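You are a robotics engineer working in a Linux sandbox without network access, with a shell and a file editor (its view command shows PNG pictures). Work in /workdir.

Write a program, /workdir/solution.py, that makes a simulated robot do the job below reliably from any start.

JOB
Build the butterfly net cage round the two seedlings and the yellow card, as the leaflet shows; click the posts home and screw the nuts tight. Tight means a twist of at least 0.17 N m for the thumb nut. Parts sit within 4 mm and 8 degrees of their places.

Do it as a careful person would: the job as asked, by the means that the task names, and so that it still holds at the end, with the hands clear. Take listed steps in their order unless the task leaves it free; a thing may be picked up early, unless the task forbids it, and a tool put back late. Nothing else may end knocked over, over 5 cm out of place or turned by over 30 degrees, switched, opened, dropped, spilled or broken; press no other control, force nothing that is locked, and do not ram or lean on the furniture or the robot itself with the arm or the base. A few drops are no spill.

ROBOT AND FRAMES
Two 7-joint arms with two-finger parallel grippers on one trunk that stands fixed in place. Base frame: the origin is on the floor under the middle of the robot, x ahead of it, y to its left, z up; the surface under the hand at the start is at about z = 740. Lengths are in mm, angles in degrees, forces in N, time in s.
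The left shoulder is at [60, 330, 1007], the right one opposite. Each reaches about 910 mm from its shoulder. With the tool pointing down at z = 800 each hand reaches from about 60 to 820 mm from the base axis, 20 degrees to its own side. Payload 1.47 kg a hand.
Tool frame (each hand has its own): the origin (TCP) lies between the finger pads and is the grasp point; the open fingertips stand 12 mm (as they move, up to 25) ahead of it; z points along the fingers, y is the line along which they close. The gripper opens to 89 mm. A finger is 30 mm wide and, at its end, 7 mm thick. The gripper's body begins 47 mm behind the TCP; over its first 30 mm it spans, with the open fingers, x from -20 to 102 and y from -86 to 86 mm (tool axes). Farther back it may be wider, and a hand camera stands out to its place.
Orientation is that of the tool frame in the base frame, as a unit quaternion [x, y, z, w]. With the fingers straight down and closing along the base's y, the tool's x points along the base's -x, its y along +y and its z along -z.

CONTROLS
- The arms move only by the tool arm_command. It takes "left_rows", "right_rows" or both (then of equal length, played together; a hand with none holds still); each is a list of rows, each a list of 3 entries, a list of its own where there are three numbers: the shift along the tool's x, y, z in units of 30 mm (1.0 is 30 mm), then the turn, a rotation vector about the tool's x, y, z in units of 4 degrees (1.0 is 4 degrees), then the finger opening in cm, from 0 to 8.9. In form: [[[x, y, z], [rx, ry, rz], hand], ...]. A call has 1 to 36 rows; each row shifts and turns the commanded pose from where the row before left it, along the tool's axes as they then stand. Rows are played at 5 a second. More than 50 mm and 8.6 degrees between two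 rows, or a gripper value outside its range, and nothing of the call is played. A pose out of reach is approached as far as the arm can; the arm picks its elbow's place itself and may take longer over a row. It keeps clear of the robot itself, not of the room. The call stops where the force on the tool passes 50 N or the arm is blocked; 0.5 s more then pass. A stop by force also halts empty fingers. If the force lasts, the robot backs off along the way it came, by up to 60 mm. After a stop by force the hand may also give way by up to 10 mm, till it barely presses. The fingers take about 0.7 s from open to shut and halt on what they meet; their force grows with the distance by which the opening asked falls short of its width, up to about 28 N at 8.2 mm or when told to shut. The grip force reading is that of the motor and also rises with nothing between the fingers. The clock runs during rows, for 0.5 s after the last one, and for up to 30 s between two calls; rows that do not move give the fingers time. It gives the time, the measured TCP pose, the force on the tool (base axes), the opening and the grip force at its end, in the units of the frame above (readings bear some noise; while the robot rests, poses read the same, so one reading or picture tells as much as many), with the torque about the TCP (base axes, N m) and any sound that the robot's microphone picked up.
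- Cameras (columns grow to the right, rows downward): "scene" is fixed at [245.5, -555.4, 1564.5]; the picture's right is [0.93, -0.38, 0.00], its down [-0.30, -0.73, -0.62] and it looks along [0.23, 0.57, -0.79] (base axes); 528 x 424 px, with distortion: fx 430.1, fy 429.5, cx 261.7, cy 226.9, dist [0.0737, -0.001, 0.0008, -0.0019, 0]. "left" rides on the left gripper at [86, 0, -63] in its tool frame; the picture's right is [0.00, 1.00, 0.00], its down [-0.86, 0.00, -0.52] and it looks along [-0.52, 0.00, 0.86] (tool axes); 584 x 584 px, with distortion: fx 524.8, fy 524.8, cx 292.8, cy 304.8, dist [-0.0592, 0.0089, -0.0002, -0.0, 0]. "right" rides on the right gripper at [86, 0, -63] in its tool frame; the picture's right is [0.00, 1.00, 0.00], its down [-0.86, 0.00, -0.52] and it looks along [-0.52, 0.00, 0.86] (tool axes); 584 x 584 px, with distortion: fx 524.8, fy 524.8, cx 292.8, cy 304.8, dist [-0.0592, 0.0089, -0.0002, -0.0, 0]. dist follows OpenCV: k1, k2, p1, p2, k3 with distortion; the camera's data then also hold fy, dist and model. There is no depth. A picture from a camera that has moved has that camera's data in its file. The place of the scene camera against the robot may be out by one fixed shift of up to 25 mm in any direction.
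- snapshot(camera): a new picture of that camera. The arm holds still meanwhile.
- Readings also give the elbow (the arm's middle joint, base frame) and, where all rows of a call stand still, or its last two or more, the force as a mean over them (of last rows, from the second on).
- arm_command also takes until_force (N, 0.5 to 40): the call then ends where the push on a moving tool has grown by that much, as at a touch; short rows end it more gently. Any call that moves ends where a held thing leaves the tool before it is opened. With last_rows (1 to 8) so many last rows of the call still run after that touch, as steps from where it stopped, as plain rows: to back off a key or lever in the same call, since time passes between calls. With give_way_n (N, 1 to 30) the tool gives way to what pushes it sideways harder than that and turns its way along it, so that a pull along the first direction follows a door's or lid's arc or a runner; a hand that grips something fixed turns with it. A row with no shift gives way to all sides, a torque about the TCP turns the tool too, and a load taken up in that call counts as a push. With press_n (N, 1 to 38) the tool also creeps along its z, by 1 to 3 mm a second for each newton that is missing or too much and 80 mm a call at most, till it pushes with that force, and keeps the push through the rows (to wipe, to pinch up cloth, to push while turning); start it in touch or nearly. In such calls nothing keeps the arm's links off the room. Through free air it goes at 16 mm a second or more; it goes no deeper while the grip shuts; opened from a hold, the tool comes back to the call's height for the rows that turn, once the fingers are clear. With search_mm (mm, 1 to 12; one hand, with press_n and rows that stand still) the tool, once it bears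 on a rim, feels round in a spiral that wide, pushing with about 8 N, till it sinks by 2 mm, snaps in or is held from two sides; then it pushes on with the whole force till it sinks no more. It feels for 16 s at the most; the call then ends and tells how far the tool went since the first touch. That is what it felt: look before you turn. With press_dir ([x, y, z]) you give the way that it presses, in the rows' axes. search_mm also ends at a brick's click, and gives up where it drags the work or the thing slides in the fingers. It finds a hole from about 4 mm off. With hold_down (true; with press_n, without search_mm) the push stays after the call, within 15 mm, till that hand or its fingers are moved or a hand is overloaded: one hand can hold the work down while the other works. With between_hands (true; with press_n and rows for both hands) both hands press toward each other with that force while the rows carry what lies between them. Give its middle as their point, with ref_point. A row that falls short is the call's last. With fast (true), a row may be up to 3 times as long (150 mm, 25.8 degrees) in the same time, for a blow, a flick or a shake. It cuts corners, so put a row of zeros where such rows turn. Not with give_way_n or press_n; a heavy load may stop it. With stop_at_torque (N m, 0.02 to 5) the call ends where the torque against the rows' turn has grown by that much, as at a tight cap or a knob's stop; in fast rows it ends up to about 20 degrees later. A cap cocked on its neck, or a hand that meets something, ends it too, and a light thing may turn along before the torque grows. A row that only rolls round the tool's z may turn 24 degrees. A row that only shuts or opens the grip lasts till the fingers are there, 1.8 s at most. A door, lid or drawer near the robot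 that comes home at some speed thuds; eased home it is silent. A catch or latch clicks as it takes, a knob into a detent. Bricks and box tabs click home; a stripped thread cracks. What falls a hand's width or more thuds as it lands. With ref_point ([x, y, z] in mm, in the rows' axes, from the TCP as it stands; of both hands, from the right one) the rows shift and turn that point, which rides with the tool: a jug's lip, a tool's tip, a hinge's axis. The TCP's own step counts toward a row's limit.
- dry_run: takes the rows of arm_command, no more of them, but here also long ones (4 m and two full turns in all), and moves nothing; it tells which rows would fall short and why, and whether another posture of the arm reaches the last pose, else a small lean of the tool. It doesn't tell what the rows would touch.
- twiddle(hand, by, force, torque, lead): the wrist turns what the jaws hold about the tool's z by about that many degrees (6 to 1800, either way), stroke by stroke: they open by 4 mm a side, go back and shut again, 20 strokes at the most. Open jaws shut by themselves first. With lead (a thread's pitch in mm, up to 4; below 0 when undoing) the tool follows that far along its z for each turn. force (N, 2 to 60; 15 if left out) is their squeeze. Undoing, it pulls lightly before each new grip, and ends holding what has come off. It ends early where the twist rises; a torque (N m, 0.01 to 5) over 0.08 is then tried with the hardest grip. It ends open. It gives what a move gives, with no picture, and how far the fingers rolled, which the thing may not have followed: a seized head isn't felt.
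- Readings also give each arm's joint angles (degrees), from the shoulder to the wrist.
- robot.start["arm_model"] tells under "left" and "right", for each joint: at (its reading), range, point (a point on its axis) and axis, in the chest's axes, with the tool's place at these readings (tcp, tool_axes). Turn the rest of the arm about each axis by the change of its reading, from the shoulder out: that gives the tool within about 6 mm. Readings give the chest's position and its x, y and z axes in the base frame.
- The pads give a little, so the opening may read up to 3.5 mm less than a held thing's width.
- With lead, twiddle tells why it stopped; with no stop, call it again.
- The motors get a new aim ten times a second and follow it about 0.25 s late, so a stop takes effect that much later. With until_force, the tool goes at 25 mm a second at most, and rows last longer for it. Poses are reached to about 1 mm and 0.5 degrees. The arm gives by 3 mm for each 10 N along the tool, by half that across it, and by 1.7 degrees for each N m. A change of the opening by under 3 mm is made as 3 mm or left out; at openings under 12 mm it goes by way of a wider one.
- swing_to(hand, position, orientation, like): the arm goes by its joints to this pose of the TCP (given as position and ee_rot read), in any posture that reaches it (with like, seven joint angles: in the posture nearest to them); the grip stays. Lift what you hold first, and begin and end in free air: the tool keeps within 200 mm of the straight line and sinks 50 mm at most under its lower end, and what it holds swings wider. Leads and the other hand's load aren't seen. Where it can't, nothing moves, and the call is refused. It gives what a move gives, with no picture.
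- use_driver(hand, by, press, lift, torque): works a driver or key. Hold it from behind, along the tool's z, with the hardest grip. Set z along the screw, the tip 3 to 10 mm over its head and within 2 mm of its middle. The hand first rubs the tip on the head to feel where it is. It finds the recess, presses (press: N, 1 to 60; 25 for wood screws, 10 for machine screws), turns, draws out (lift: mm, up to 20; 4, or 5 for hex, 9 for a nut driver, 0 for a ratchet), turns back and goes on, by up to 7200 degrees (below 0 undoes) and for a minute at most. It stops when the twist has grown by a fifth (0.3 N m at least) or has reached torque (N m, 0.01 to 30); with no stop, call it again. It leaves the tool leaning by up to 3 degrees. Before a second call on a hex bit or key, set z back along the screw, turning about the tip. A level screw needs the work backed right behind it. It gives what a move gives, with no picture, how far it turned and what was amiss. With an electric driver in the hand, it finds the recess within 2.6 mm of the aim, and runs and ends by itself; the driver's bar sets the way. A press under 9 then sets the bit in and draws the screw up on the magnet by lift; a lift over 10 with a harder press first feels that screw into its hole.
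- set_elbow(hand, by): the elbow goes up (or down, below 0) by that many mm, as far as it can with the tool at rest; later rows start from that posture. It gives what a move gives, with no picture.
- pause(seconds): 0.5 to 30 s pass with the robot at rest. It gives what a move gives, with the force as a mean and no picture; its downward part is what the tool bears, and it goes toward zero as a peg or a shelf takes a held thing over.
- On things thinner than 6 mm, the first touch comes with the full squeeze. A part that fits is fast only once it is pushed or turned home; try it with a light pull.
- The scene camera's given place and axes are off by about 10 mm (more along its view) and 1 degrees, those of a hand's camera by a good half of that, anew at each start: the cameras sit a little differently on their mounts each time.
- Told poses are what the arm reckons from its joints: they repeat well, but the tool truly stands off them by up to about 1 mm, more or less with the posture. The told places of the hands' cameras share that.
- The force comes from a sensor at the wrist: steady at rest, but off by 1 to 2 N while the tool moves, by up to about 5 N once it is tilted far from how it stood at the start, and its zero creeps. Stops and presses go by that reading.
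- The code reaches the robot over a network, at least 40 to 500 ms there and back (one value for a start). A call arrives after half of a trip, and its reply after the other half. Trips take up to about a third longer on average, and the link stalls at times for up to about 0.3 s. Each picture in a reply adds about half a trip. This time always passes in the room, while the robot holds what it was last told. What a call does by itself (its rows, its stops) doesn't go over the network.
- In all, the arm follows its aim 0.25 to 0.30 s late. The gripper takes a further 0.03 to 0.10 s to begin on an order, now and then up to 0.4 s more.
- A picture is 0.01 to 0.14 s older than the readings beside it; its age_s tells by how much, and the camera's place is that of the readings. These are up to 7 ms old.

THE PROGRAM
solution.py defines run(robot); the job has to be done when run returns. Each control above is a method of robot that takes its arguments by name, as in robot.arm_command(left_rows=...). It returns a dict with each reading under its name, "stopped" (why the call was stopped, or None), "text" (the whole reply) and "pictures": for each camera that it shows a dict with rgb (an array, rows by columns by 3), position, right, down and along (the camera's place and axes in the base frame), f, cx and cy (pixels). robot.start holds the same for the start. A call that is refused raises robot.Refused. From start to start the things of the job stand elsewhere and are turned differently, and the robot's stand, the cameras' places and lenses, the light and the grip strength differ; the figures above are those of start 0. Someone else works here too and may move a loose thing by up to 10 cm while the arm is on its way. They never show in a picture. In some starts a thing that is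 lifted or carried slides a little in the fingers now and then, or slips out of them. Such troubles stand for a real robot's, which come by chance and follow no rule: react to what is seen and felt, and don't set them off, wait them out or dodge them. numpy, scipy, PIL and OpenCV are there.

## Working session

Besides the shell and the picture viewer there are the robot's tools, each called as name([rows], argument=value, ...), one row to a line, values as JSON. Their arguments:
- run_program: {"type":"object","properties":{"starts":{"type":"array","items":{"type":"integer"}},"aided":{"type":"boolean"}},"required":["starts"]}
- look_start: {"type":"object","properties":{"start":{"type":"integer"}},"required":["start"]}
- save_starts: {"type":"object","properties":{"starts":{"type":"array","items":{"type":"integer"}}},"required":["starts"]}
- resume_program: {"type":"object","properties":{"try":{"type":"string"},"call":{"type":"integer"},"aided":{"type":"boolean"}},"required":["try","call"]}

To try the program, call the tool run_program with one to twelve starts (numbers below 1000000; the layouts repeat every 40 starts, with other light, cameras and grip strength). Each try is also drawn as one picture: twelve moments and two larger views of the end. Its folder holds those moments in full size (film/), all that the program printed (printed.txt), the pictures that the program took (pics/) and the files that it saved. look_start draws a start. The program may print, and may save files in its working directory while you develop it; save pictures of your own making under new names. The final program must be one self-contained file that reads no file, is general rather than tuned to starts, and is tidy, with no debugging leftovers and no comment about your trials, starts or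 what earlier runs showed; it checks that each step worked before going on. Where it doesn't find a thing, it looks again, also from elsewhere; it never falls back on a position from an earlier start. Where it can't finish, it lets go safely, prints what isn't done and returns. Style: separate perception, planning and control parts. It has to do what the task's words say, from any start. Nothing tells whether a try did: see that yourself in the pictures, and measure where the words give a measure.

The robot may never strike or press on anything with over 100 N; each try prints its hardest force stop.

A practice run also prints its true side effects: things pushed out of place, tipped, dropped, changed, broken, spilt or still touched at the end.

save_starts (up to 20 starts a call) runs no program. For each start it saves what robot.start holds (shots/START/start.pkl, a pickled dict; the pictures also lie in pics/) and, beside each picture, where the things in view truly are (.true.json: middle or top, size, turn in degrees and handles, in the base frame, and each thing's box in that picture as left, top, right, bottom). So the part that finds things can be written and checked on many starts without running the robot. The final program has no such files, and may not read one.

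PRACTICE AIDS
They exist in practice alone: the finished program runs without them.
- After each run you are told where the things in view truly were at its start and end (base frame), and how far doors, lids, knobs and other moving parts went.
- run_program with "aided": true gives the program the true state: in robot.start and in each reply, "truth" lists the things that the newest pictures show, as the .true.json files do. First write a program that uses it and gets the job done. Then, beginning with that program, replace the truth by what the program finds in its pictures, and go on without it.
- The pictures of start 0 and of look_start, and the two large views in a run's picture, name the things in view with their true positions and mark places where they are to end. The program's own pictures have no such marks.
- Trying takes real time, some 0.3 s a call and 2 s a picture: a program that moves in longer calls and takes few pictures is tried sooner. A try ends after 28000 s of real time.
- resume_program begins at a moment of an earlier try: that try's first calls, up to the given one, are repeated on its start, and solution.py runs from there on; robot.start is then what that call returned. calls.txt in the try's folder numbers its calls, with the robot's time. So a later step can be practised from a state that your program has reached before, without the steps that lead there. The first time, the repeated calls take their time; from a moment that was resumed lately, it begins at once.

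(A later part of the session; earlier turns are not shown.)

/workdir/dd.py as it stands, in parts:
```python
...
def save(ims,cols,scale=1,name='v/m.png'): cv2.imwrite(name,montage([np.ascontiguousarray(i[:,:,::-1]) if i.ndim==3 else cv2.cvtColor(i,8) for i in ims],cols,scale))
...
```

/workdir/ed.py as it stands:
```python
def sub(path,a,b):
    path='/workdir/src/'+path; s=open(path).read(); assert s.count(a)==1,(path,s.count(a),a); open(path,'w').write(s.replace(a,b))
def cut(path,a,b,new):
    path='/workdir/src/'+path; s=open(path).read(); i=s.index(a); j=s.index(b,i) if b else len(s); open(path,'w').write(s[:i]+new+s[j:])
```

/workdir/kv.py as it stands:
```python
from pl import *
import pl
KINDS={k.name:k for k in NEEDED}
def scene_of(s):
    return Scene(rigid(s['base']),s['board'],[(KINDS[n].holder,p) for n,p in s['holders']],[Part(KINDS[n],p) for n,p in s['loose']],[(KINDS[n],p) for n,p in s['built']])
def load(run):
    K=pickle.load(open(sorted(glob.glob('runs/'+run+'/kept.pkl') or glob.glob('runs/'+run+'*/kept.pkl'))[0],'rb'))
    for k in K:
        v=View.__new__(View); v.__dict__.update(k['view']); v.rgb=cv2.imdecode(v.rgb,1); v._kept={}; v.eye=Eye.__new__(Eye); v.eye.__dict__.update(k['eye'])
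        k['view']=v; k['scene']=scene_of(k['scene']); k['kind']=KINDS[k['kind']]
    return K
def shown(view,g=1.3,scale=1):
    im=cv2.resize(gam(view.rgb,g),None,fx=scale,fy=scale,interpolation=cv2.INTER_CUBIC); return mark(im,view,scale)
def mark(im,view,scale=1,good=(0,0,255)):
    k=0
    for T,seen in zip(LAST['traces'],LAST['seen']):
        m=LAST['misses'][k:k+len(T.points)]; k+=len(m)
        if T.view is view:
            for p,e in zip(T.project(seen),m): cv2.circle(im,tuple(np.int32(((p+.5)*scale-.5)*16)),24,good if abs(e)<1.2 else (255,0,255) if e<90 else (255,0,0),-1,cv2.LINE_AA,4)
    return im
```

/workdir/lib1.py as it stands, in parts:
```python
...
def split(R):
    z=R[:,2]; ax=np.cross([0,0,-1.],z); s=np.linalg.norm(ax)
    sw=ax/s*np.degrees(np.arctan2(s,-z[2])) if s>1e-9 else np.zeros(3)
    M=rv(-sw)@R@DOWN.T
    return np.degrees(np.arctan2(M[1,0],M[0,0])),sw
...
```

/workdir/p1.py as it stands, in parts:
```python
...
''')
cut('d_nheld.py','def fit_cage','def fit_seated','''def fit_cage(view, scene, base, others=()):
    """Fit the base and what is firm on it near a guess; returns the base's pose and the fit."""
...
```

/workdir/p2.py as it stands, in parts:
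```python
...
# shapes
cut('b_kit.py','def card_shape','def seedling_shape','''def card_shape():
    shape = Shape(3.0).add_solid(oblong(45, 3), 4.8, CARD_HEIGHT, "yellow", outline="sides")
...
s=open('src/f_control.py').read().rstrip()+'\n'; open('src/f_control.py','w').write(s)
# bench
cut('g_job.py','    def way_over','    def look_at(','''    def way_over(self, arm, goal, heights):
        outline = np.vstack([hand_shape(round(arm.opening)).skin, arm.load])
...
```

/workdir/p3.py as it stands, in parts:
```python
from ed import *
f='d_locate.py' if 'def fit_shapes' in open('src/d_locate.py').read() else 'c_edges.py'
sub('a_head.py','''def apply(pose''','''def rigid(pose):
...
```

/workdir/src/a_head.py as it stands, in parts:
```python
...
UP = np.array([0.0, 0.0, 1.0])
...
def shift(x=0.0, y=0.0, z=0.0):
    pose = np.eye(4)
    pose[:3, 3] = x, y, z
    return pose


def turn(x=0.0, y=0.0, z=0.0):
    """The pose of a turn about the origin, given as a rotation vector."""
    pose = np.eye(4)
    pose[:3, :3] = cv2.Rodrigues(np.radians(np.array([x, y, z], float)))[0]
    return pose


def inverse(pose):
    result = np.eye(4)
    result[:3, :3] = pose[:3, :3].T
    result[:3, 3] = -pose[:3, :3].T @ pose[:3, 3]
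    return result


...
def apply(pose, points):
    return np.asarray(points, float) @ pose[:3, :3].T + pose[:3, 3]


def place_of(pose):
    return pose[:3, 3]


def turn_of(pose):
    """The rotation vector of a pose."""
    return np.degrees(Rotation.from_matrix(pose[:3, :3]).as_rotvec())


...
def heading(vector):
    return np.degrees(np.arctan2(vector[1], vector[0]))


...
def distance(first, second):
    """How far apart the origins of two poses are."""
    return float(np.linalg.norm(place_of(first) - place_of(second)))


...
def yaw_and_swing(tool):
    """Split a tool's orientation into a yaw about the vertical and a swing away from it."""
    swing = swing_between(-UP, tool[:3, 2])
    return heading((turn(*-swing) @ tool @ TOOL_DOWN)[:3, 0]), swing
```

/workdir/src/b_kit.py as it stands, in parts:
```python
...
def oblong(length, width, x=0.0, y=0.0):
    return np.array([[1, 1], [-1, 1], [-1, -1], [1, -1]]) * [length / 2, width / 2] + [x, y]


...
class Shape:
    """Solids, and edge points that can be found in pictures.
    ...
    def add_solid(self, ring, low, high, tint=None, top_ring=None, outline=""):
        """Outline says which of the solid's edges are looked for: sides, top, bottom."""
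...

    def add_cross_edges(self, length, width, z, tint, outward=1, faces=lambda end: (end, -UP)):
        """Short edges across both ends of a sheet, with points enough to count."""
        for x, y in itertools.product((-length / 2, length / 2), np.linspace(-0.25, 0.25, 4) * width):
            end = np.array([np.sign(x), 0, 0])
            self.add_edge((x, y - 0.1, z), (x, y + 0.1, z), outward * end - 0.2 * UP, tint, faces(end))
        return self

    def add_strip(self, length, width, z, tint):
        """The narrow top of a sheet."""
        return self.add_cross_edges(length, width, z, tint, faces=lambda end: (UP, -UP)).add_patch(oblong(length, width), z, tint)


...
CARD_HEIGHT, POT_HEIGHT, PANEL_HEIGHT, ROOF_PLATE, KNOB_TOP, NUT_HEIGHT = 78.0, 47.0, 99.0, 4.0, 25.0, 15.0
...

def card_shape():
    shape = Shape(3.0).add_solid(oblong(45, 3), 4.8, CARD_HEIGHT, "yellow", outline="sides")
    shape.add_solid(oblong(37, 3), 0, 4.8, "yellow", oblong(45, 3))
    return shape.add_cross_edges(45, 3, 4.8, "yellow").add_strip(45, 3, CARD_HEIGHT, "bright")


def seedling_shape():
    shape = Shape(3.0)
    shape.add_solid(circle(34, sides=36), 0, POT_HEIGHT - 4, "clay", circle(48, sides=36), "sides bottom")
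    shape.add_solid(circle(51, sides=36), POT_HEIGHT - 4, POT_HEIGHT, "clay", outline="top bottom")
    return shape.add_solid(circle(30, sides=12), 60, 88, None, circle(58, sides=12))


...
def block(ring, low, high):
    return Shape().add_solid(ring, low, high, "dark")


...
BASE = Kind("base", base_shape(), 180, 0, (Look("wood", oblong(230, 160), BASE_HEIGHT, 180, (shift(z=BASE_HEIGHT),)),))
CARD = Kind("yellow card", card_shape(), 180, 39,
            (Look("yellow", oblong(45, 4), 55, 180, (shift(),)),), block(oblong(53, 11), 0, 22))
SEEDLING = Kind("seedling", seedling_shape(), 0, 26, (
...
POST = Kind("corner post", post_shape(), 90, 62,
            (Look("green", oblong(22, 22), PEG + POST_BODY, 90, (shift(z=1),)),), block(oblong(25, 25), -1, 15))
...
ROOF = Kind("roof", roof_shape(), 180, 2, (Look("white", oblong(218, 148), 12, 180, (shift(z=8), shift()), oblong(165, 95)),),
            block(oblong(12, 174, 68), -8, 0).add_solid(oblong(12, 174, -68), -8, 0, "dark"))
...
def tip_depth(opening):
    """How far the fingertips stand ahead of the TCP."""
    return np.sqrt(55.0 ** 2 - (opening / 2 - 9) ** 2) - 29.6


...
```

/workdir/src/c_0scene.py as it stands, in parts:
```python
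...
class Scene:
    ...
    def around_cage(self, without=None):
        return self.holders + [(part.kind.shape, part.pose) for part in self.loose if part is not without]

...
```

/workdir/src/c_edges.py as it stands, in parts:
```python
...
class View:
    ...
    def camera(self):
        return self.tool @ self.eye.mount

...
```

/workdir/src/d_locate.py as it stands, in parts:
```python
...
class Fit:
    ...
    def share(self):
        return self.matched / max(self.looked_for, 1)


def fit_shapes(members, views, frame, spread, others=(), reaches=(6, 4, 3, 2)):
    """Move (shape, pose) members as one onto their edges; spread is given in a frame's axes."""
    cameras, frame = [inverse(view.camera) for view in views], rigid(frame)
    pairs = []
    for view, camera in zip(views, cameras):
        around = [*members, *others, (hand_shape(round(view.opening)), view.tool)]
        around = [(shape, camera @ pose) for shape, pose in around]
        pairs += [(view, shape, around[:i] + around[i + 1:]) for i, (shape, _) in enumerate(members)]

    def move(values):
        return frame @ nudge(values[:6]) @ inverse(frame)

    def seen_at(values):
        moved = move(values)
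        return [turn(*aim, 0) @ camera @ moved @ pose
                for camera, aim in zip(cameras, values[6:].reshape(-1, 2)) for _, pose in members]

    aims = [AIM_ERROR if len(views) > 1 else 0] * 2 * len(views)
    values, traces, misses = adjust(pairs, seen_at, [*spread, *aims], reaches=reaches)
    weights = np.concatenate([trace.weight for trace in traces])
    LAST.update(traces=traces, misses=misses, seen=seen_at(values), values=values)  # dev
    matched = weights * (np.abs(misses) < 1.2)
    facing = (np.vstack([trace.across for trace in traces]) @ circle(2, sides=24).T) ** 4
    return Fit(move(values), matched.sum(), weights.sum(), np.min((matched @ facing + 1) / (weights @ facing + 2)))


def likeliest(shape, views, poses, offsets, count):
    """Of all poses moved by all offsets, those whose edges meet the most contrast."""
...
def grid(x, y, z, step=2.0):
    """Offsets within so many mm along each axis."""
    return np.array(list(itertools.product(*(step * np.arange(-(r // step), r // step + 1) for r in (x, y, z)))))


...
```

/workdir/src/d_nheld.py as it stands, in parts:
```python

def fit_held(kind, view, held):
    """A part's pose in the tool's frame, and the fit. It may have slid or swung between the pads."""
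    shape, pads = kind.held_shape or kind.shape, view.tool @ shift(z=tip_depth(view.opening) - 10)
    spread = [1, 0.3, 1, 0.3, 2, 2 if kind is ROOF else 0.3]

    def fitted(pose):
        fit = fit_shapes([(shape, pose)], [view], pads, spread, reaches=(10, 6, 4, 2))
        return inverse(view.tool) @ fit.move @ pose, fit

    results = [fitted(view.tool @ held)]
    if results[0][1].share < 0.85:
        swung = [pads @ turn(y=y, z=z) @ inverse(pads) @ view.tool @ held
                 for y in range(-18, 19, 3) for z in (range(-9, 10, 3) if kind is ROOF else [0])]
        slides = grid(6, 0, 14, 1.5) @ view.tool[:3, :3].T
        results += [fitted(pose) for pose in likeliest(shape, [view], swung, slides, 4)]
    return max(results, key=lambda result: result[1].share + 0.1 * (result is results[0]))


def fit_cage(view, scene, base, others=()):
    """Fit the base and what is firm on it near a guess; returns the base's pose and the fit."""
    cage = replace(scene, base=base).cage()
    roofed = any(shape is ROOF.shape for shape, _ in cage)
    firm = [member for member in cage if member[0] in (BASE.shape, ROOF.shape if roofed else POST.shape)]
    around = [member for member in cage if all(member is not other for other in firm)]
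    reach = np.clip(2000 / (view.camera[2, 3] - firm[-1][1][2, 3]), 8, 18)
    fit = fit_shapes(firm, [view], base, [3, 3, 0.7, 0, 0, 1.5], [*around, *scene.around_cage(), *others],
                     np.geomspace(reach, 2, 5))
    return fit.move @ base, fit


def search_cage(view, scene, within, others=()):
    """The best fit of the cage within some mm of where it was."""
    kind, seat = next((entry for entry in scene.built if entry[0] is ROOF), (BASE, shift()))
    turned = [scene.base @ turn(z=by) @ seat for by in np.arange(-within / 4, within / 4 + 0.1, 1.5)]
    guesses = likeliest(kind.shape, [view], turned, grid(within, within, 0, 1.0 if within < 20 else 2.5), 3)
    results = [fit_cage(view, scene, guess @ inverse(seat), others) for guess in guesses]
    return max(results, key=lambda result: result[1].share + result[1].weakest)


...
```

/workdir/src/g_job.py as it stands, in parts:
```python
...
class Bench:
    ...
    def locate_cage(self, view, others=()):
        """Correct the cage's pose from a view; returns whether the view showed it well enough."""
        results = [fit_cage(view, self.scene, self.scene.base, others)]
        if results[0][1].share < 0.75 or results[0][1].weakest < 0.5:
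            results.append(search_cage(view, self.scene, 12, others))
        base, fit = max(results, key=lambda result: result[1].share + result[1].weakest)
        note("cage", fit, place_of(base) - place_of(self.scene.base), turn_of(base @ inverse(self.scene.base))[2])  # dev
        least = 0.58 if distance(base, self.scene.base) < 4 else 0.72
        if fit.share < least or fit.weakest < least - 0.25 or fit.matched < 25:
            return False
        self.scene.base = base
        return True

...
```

```bash
cd /workdir && grep -B8 -A14 "MISHAP the right arm" runs/023_start1/log.txt | cut -c1-190; echo; grep -B4 -A6 "MISHAP the left arm" runs/023_start0/log.txt | cut -c1-150; echo; grep -A60 "tighten" runs/023_start29/log.txt | grep -v "stroke [0-7] " | cut -c1-135 | awk '/slow/{printf "%s:%s ",$4,$5; next} {print}'
```

```text
#416 t757 held [0.98 0.81/47] [ 0.4 -0.  -0.2] [ 0.  -0.5  0. ] 4.10
#416 t757 cage [0.92 0.65/115] [-2.8 -0.4 -0.6] -0.32
#423 t773 lowered 9.09 [-0.3  0.   0.6] [-0.   0.5  9.1]
#429 t781 cage [0.94 0.91/254] [-0.1  0.3 -0.8] 0.08
#429 t781 seated long panel [1.00 0.91/95] [-0.2 -0.   0. ] [-0.  -0.2 -0. ]
#432 t790 take long panel right 3.40 [ 774.9 -116.4  838.2] -89.22 [30.  -2.7  0. ]
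#436 t799 examined long panel [0.95 0.50/90] [-1.1 -3.1  0. ] [ 0.   0.  -0.4]
#442 t813 gripped 3.60 [ 4.6 -0.4  1.6] [0.2 0.3 0.2]
#444 t820 MISHAP the right arm did not get there: out of reach
#447 t826 held [0.97 0.81/33] [ 0.  -0.  -0.3] [ 0.  -0.5  0. ] 3.60
#457 t847 found long panel [ 775.3 -145.2  798.9] 0
#458 t847    dry right hand would fall short: row 13 (row 13: joint 1 at its end (1 is at the shoulder); short by 12.0 mm and 0.0 degrees; another posture of the arm r
#459 t847 take long panel right 3.20 [ 775.7 -118.5  841.1] -90.69 [52.  -0.6  0. ]
#463 t855 examined long panel [1.00 0.85/85] [-0.3  0.5  0. ] [ 0.   0.  -0.1]
#478 t880 gripped 4.10 [ 0.7 -1.1  8.6] [-0.3 -0.   0.6]
#482 t887 held [0.97 0.81/28] [-0.5  0.   0. ] [-0.   0.2  0. ] 4.10
#482 t887 cage [0.96 0.86/34] [-1.7 -0.3 -0. ] -0.24
#489 t903 lowered 6.76 [ 0.3 -2.7  0.8] [-0.7  1.3  6.8]
#495 t910 cage [0.91 0.84/153] [-0.1  0.5  0.1] -0.08
#495 t910 seated long panel [1.00 0.91/94] [0.1 0.1 1.2] [-0.2  0.   0.1]
#502 t927 cage [0.85 0.76/115] [-0.4 -0.3 -1.5] -0.03
#502 t927 take roof left 0.00 [728.8 405.3 789.2] 179.92 [ 0. -0.  0.]
#506 t934 examined roof [0.99 0.97/300] [ 2.1 -4.2  0. ] [ 0.   0.  -0.6]

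#171 t256 take thumb nut left 2.00 [347.7 434.9 767.3] 88.88 [-41.9   0.8   0. ]
#179 t269 examined twice thumb nut [0.88 0.81/75] [-0.  -0.6  1. ] 57.10
#188 t289 gripped 23.20 [-1.5  0.2  2.8] [0.2 0.4 0.7]
#190 t294    reply arm_command None stopped in row 19 (left hand): the held thing left the tool; the commanded pose is now the measured one
#190 t294 MISHAP the left arm did not get there: stopped in row 19 (left hand): the held thing left the tool; the commanded pose is now the measured o
#201 t318 found thumb nut [358.7  61.6 758.1] 0
#204 t326 take corner post left -0.10 [ 379.2 -255.   834.9] 89.66 [ 0. -0.  0.]
#208 t335 examined corner post [0.86 0.13/37] [-0.4  0.8  0. ] [0.  0.  0.1]
#214 t344 gripped 22.00 [-0.2 -0.8  1.5] [ 0.1 -0.4  0.4]
#218 t350 held [0.95 0.81/20] [ 0.2 -0.1 -0.1] [ 0.  -0.1  0. ] 22.00
#218 t350 cage [1.00 0.95/80] [ 0.   0.4 -0.3] -0.16

#558 t868 tighten right 144 -74.47 [-0.  0.  0.]
#596 t982 stroke 8 1295.98 -0.01 0.02 [0.8 2.5 0.8] 24.90 [-0.5  0.8 -1.4] None
#601 t996    reply arm_command None stopped in row 18 (right hand): the torque grew by the amount asked; the commanded pose is now the 
#601 t996 stroke 9 1414.91 -0.01 -0.05 [0.5 1.8 1.1] 24.90 [-0.3  0.5 -1. ] stopped in row 18 (right hand): the torque grew by the amou
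1417.90:0.030 1420.92:0.070 1423.84:0.080 1426.65:0.090 1429.70:0.090 1432.68:0.110 1435.54:0.110 1438.66:0.140 #612 t1013    reply arm_command None stopped in row 4 (right hand): the torque grew by the amount asked; the commanded pose is now the 
#612 t1013 stroke 10 1438.62 -0.00 0.00 [0.  0.1 1.4] 23.90 [ 0.3  0.5 -0.5] stopped in row 4 (right hand): the torque grew by the amou
1441.49:0.160 1444.17:0.160 1447.34:0.180 1450.26:0.200 1453.50:0.189 1456.42:0.210 1459.09:0.200 1462.18:0.230 1465.18:0.290 #627 t1032 cage [0.68 0.28/171] [-0.9 -0.9  0.9] 0.13
#627 t1032 MISHAP no hand can look there
#632 t1037 cage [0.41 0.24/66] [ 0.2 -1.7  0.4] 0.08
#632 t1037 MISHAP no hand can look there
#637 t1040 cage [0.41 0.25/67] [ 0.1 -1.5  0.3] 0.07
#637 t1040 MISHAP no hand can look there
```

```bash
cd /workdir && cat > sm.py <<'E'
# one line per part: what happened
import sys,glob,re
for d in [x for a in sys.argv[1:] for x in sorted(glob.glob('runs/'+a+'*'))]:
    print('==',d[5:]); cur=''
    for l in open(d+'/log.txt'):
        w=l.split()
        if len(w)<3: print(l.rstrip()[:150]); continue
        k=w[2]; vec=[re.sub(r'\s+',' ',x).strip() for x in re.findall(r'\[([^\]]*)\]',l)]
        if k=='take':
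            if cur: print(cur)
            m=re.match(r'.*take (.*) (left|right) (\S+) ',l); sw=[float(x) for x in vec[1].split()]
            cur='%s %s %s c%s l%.0f:'%(w[0],m[1].split()[-1],m[2][0].upper(),m[3][:-1],(sw[0]**2+sw[1]**2)**.5)
        elif k=='held':
            p=[float(x) for x in vec[1].split()]; t=[float(x) for x in vec[2].split()]
            if max(map(abs,p))>2 or max(map(abs,t))>2 or float(vec[0].split()[0])<.5: cur+=' held(%s|%s|%s)'%(vec[0].split()[0],vec[1],vec[2])
        elif k in('lowered','searched','pushed','pressed'): cur+=' %s%.1f'%(k[:2],float(w[3]))
        elif k=='cage':
            p=[float(x) for x in vec[1].split()]
            if float(vec[0].split()[0])<.6 or max(map(abs,p))>2.5: cur+=' cage%s(%s|%s)'%('far' if 'far' in l else '',vec[0],vec[1])
        elif k=='seated':
            p=[float(x) for x in vec[1].split()]
            if float(vec[0].split()[0])<.7 or max(map(abs,p[:2]))>2 or abs(p[2])>(5 if 'nut' in l else 2): cur+=' seat(%s|%s)'%(vec[0],vec[1])
        elif k=='MISHAP': cur+=' !!'+' '.join(w[3:])[:70]
        elif k=='reply' and ('thud' in l or 'crack' in l): cur+=' THUD' if 'thud' in l else ' CRACK'
        elif k in('tight','screwed','tighten'): cur+=' '+k+'('+re.sub(r'\s+',' ',' '.join(w[3:]))[:60]+')'
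    print(cur)
E
python3 sm.py 023 | cut -c1-200
```

```text
== 023_start0
#75 card R c0.4 l0: lo-0.5
#110 seedling L c-0.2 l0: lo0.0 seat(0.34 0.18/9|0.3 -0.6 0.3)
#137 seedling R c-0.2 l0: lo0.2 seat(0.46 0.21/12|0.3 -0.1 -0.1)
#171 nut L c2.0 l42: !!the left arm did not get there: stopped in row 19 (left hand): the hel
#204 post L c-0.1 l0: lo1.3 pu-3.5
#235 post R c-0.1 l0: lo11.1 se1.5 pu-4.5
#271 post L c0.3 l15: lo1.5 pu-0.2
#301 post R c-0.2 l0: lo0.9 pu-4.6 cage(0.89 0.77/276|0.6 2.6 -0.)
#333 panel R c1.2 l0: lo13.7
#366 panel R c1.2 l0: lo13.3
#398 panel R c0.5 l0: held(0.97|3.2 0.1 -0.8|0. -1.6 -0.) lo1.6
#427 panel R c0.5 l0: lo-1.5
#470 roof L c0.0 l0: lo1.0
#505 nut R c-0.2 l0: lo3.7 pr3.7 tighten(right 144 -89.60 [-0. 0. 0.]) screwed(1476.05 [0.68 0.45/30] [ 1.2 1.1 -0. ])
#623 nut R c-0.3 l0: lo10.3 pr10.3 THUD seat(0.18 0.19/7|-4.7 0.7 -2.) cage(0.51 0.37/81|-0.2 5.9 0.) !!no hand can look there cage(0.52 0.39/82|-0.2 5.8 -0.1) !!no hand can look there cage(0.55 0.43/
== 023_start1
#75 card R c1.3 l30: lo-0.2
#103 seedling L c0.1 l0: lo0.4 seat(0.68 0.56/20|-0.1 0.5 0.5)
#131 seedling L c-0.2 l0: lo0.3 seat(0.55 0.29/15|0. -0.8 0.9)
#163 nut L c1.2 l32: lo0.1
#188 post L c-0.0 l0: lo1.3 pu-4.5
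#226 post L c0.4 l15: lo1.8 pu-0.2
#254 post L c0.4 l0: lo0.9 pu-4.7
#279 post R c0.2 l0: !!a corner post is a little off
#284 post R c0.2 l0: lo1.3 pu-2.7
#319 panel L c1.4 l8: lo15.2
#355 panel R c1.7 l15: !!a short panel is a little off
#362 panel R c2.1 l30: lo15.9
#399 panel L c5.0 l45: cage(0.92 0.65/115|-2.8 -0.4 -0.6) lo9.1
#432 panel R c3.4 l30: !!the right arm did not get there: out of reach
#459 panel R c3.2 l52: lo6.8
#502 roof L c0.0 l0: !!a roof is a little off
#511 roof L c0.0 l0: lo1.7
#540 nut L c-0.0 l0: !!a thumb nut is a little off
#545 nut L c-0.0 l0: lo9.3 pr9.2 tighten(left 144 -109.50 [ 0. 0. -0.]) cage(0.93 0.89/127|1. 2.6 1.) screwed(1468.77 [0.89 0.73/39] [-0.7 1. 0.4])
#660 nut L c0.4 l15: held(0.73|0.2 0.2 3.2|-2.5 7.9 -0.) lo8.0 pr7.9 seat(0.50 0.48/15|-0.1 5.9 -6.) cage(0.48 0.34/44|1.8 -0.1 1.4) !!no hand can look there cage(0.50 0.36/46|2.1 0. 1.3) !!no hand ca
== 023_start14
#75 card R c0.4 l0: lo1.1
#109 seedling L c-0.2 l0: lo0.4 seat(0.69 0.57/20|0.2 -0. 0.5)
#144 seedling R c-0.2 l0: lo0.0 seat(0.57 0.40/15|0.3 -0.3 -0.2)
#178 post L c-0.1 l0: lo2.2 pu-4.2
#207 post L c-0.1 l0: lo1.0 pu-4.6
#242 post L c-0.1 l0: lo1.3 pu-1.8 seat(1.00 0.87/54|0.3 -0.1 -2.2)
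#290 post R c-0.2 l0: held(1.00|-2.3 -0.2 0.1|-0.1 1.2 -0.) lo0.5 pu-4.8 cage(0.79 0.64/263|2.3 3.7 -0.)
#327 panel L c0.9 l0: lo13.8
#355 panel L c1.0 l0: lo12.6
#384 panel R c0.6 l8: lo0.1
#414 panel R c0.4 l0: held(0.83|-0.1 -0. -2.1|-0.1 0. 0.) lo-1.3
#446 roof L c0.0 l0: lo2.0
#480 nut L c-0.2 l0: lo8.3 pr8.2 seat(0.30 0.20/13|-1. -0.7 -1.2) tighten(left 144 -126.39 [ 0. -0. 0.]) screwed(1463.83 [0.83 0.66/34] [-0.5 0. -0.2])
#602 nut L c-0.3 l0: lo8.5 pr3.1 seat(0.84 0.74/37|-2.7 1.2 -1.6) cage(0.42 0.37/59|1.6 3.9 1.6) !!no hand can look there cage(0.55 0.50/78|1.9 3.9 1.1) !!no hand can look there cage(0.53 0.46/75|2.1 
== 023_start29
#75 card R c0.4 l0: lo6.2 se6.1 cage(0.99 0.96/138|-3. -1.4 -0.1) lo6.0 se5.5 held(1.00|-1.8 -0.2 -6.8|0.1 7.5 0.1) cage(1.00 0.98/138|-4.7 4. 0.1) lo1.4
#138 seedling R c-0.2 l0: lo-0.3 seat(0.54 0.41/14|0.2 0. 0.5)
#165 seedling L c1.7 l35: lo2.1
#208 seedling R c0.2 l0: lo0.2
#242 post L c-0.1 l0: lo1.0 pu-4.2
#278 post R c-0.1 l0: lo1.2 pu-4.5
#308 post R c0.1 l0: lo1.5 pu-4.6
#342 post R c0.2 l0: lo0.9 pu-3.9
#371 panel R c1.2 l0: lo13.5
#399 panel R c1.2 l0: lo12.8
#426 panel R c0.5 l0: lo-0.4
#460 panel R c0.4 l0: lo0.1
#492 roof L c0.0 l0: lo18.0 se12.9 cage(0.98 0.95/274|-1.1 -2.9 2.2)
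#524 nut R c-0.3 l0: held(0.48|-0.1 -0.1 0.1|0.4 -0.3 -0.) lo7.8 pr3.3 tighten(right 144 -74.47 [-0. 0. 0.]) !!no hand can look there cage(0.41 0.24/66|0.2 -1.7 0.4) !!no hand can look there cage(0.41
```

```bash
cd /workdir && grep -h "held\|lowered\|searched" runs/023_start29/log.txt | head -8 | cut -c1-120; cat > t22.py <<'E'
from kv import *
K=[k for k in load(sys.argv[1]) if k['tag']=='hover' and sys.argv[2] in k['kind'].name]; ims=[]
for k in K[:4]:
    v=k['view']; kind=k['kind']; h,f=fit_held(kind,v,k['held']); print(place_of(h)-place_of(k['held']),turn_of(h@inverse(k['held'])),f.share,f.weakest,f.matched)
    fit_shapes([(kind.held_shape or kind.shape,v.tool@h)],[v],v.tool,[.001]*6,reaches=(2,)); ims.append(shown(v,scale=2.5)[500:,560:900])
save(ims,4,.9,name='v/m4.png')
E
python3 t22.py 023_start29 card
```

```text
#98 t135 held [0.79 0.17/18] [ 0.  -0.1 -0. ] [-0.  -0.4  0. ] 2.90
#105 t144 lowered 6.20 [0.3 0.4 0.5] [-0.2 -0.3  6.2]
#106 t161 searched 6.10 [-3.4 -0.8  6.1]
#111 t166 held [0.79 0.17/18] [-0.  -0.1 -0. ] [-0.  -0.6  0. ] 2.90
#118 t175 lowered 5.95 [0.6 0.3 0.2] [-0.1 -0.1  5.9]
#119 t192 searched 5.55 [-3.9  2.4  5.5]
#124 t196 held [1.00 0.80/18] [-1.8 -0.2 -6.8] [0.1 7.5 0.1] 2.90
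#131 t206 lowered 1.38 [ 0.3  0.2 -0.1] [0.2 0.7 1.4]
[-0.01 -0.05  0.  ] [ 0.01 -0.36 -0.02] 0.7922586201147317 0.16668586537295293 18.73607791990656
[ 0.04 -0.03  0.  ] [ 0.04 -0.25  0.  ] 0.7911645847588397 0.1666853648364187 18.589670993645136
[ 1.8  -0.1   6.84] [-0.19  8.11 -0.07] 1.0 0.7985966070316177 18.815178156638893
```

View /workdir/v/m4.png

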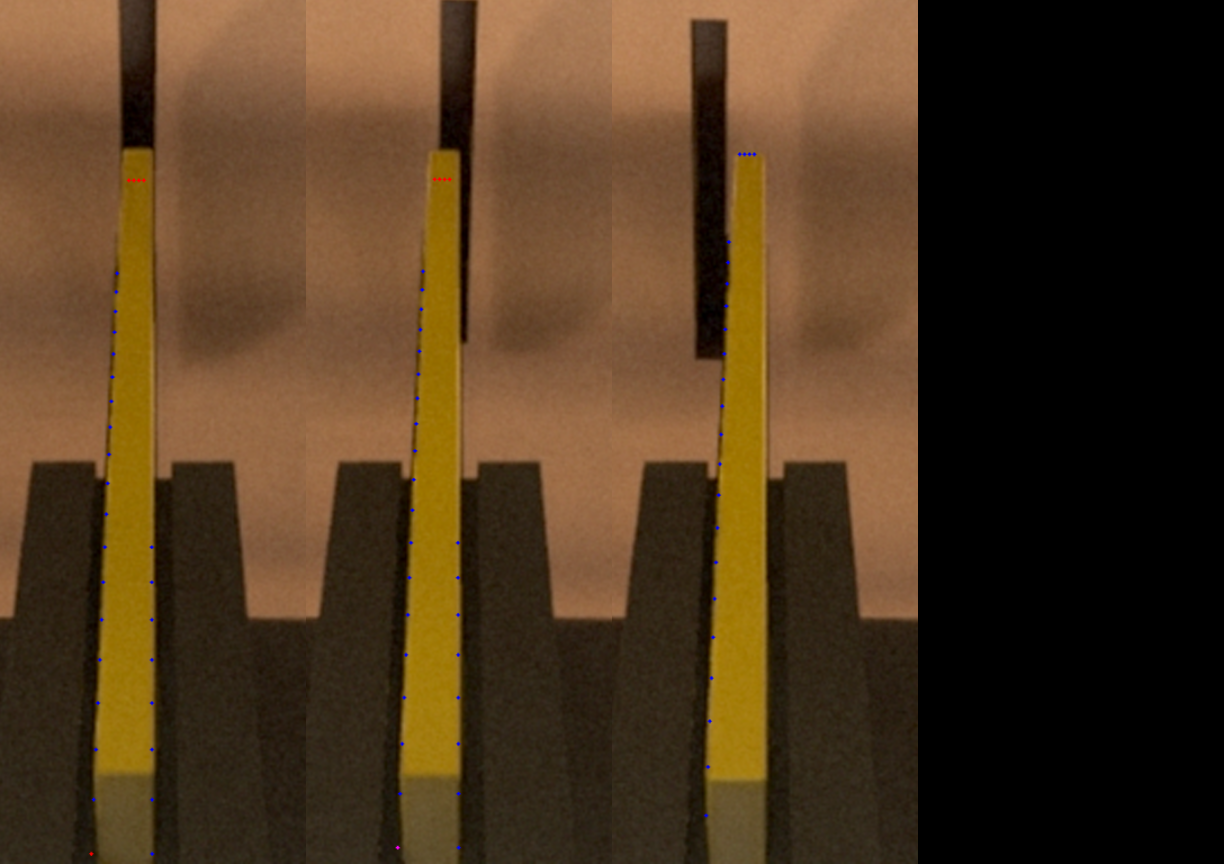

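```bash
cd /workdir && cat > p4.py <<'E'
from ed import *
cut('b_kit.py','def card_shape','def seedling_shape','''def card_shape(held=False):
    shape = Shape(3.0).add_solid(oblong(45, 3), 4.8, CARD_HEIGHT, "yellow", outline="sides")
    shape.add_solid(oblong(37, 3), 0, 4.8, "yellow", oblong(45, 3)).add_cross_edges(45, 3, 4.8, "yellow")
    if held:
        return shape.add_cross_edges(45, 3, CARD_HEIGHT, "white", faces=lambda end: (end, -UP))
    return shape.add_strip(45, 3, CARD_HEIGHT, "bright")


''')
sub('b_kit.py','(shift(),)),), block(oblong(53, 11), 0, 22))','(shift(),)),), block(oblong(53, 11), 0, 22), card_shape(held=True))')
sub('b_kit.py','faces=lambda end: (end, -UP))\n    return shape.add_strip','faces=lambda end: (end, -UP))\n    return shape.add_strip')
sub('b_kit.py','return shape.add_cross_edges(45, 3, CARD_HEIGHT, "white", faces=lambda end: (end, -UP))','return shape.add_cross_edges(45, 3, CARD_HEIGHT, "white")')
cut('d_nheld.py','def fit_held','def search_cage','''def fit_held(kind, view, held):
    """A part's pose in the tool's frame, and the fit. It may have slid down or swung between the pads."""
    shape, pads = kind.held_shape or kind.shape, view.tool @ shift(z=tip_depth(view.opening) - 10)
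    pads = shift(*place_of(pads)) @ turn(z=heading(pads[:3, 1]) - 90)
    spread = [0.7, 0.3, 3, 0.3, 1.5, 2 if kind is ROOF else 0.3]

    def fitted(pose):
        fit = fit_shapes([(shape, pose)], [view], pads, spread, reaches=(10, 6, 4, 2))
        moved = fit.move @ pose @ inverse(view.tool @ held)
        doubt = 0.012 * np.linalg.norm(turn_of(moved)) + 0.006 * distance(moved @ pads, pads)
        return fit.score - doubt, inverse(view.tool) @ fit.move @ pose, fit

    results = [fitted(view.tool @ held)]
    if results[0][2].score < 0.8:
        results += [fitted(shift(z=-slide) @ view.tool @ held) for slide in range(4, 25, 4)]
        swung = [pads @ turn(y=y, z=z) @ inverse(pads) @ view.tool @ held
                 for y in range(-18, 19, 3) for z in (range(-9, 10, 3) if kind is ROOF else [0])]
        slides = (grid(3, 0, 10, 1.0) - 8 * UP) @ pads[:3, :3].T
        results += [fitted(pose) for pose in likeliest(shape, [view], swung, slides, 4)]
    return max(results, key=lambda result: result[0] + 0.04 * (result is results[0]))[1:]


def fit_cage(view, scene, base, others=()):
    """Fit the base and its posts, or else the roof, near a guess; returns the base's pose and the fit."""
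    cage = replace(scene, base=base).cage()
    firm = ([member for member in cage if member[0] is ROOF.shape]
            or [member for member in cage if member[0] in (BASE.shape, POST.shape)])
    around = [member for member in cage if all(member is not other for other in firm)]
    reach = np.clip(2000 / (view.camera[2, 3] - firm[-1][1][2, 3]), 8, 18)
    fit = fit_shapes(firm, [view], base, [3, 3, 0.7, 0, 0, 1.5], [*around, *scene.around_cage(), *others],
                     np.geomspace(reach, 2, 5))
    return fit.move @ base, fit


''')
sub('d_nheld.py','key=lambda result: result[1].share + result[1].weakest','key=lambda result: result[1].score')
sub('g_job.py','key=lambda result: result[1].share + result[1].weakest','key=lambda result: result[1].score')
f='d_locate.py' if 'def fit_shapes' in open('src/d_locate.py').read() else 'c_edges.py'
sub(f,'''        return self.matched / max(self.looked_for, 1)
''','''        return self.matched / max(self.looked_for, 1)

    @property
    def score(self):
        return (self.share + self.weakest) / 2
''')
E
python3 p4.py; cat > t13.py <<'E'
from kv import *
st={}
for rr in [x for r in sys.argv[1:] for x in sorted(glob.glob('runs/'+r+'*'))]:
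    for k in [k for k in load(rr[5:]) if k['tag']=='hover']:
        v=k['view']; kind=k['kind']; h,f=fit_held(kind,v,k['held']); d=apply(v.tool@h,[0,0,0])-apply(v.tool@k['held'],[0,0,0]); t=turn_of(h@inverse(k['held']))
        st.setdefault(kind.name,[]).append([f.share,f.weakest,np.hypot(*d[:2]),d[2],np.linalg.norm(t)])
        if np.abs(d).max()>2.5 or np.abs(t).max()>2.5 or f.share<.55: print(rr[5:],k['call'],kind.name,'foot',d,'turn',t,round(f.share,2),round(f.weakest,2),round(f.matched),'lean',round(np.linalg.norm(yaw_and_swing(v.tool)[1])))
for n,a in st.items(): print(n,len(a),'median',np.median(a,0),'min',np.min(a,0)[:2])
E
time python3 t13.py 021 023
```

```text
021_start0 209 corner post foot [  0.05  -1.87 -14.28] turn [-0.    3.13 -0.01] 0.73 0.65 20 lean 0
021_start29 211 corner post foot [  0.01  -1.83 -11.23] turn [0.01 1.29 0.01] 0.79 0.66 21 lean 0
021_start6 94 yellow card foot [-0.95  0.07 -2.95] turn [ 0.03 -0.66  0.06] 0.96 0.78 22 lean 0
021_start6 230 corner post foot [  0.42   0.17 -11.7 ] turn [0.11 0.13 0.  ] 0.76 0.6 24 lean 0
021_start6 260 corner post foot [ 0.02 -1.21 -4.19] turn [-0.02 -2.57 -0.01] 0.89 0.6 24 lean 0
021_start6 423 long panel foot [ 0.13  8.02 -1.09] turn [-0.07  3.23  0.26] 0.77 0.68 31 lean 0
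023_start0 414 long panel foot [-0.08  3.19 -1.48] turn [0.05 1.66 0.04] 0.97 0.86 37 lean 0
023_start1 675 thumb nut foot [ 0.25 -0.21  1.65] turn [ 0.   -3.47  0.  ] 0.71 0.53 23 lean 15
023_start14 341 short panel foot [-0.74 -0.02  3.81] turn [ 0.15 -1.85  0.13] 0.89 0.8 28 lean 0
023_start14 369 short panel foot [0.09 0.02 3.07] turn [ 0.14 -1.46  0.1 ] 0.94 0.84 30 lean 0
023_start14 431 long panel foot [-0.09 -0.09 -3.02] turn [-0.07  0.15  0.02] 0.88 0.8 32 lean 0
023_start29 98 yellow card foot [-0.03 -0.01 -7.04] turn [-0.04 -0.33 -0.01] 0.97 0.85 25 lean 1
023_start29 111 yellow card foot [-0.03  0.03 -6.76] turn [ 0.04 -0.06  0.  ] 0.96 0.79 24 lean 0
023_start29 124 yellow card foot [ 0.02 -0.01 -4.98] turn [ 0.04 -1.06  0.02] 1.0 0.86 25 lean 0
023_start29 539 thumb nut foot [-0.07 -0.06  0.17] turn [-0.    0.37  0.  ] 0.47 0.45 17 lean 0
yellow card 12 median [ 0.99  0.82  0.22 -0.49  0.22] min [0.8 0.5]
seedling 20 median [0.75 0.61 0.31 0.27 0.27] min [0.62 0.4 ]
thumb nut 13 median [ 0.67  0.53  0.23 -0.05  0.18] min [0.47 0.45]
corner post 36 median [ 0.86  0.66  1.01 -0.22  0.69] min [0.73 0.3 ]
short panel 15 median [0.96 0.85 0.22 0.59 0.23] min [0.83 0.73]
long panel 13 median [ 0.96  0.83  0.25 -0.37  0.2 ] min [0.65 0.55]
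roof 6 median [ 0.84  0.66  0.38 -0.45  0.43] min [0.76 0.49]
real	0m11.789s
user	0m11.528s
sys	0m0.267s
```

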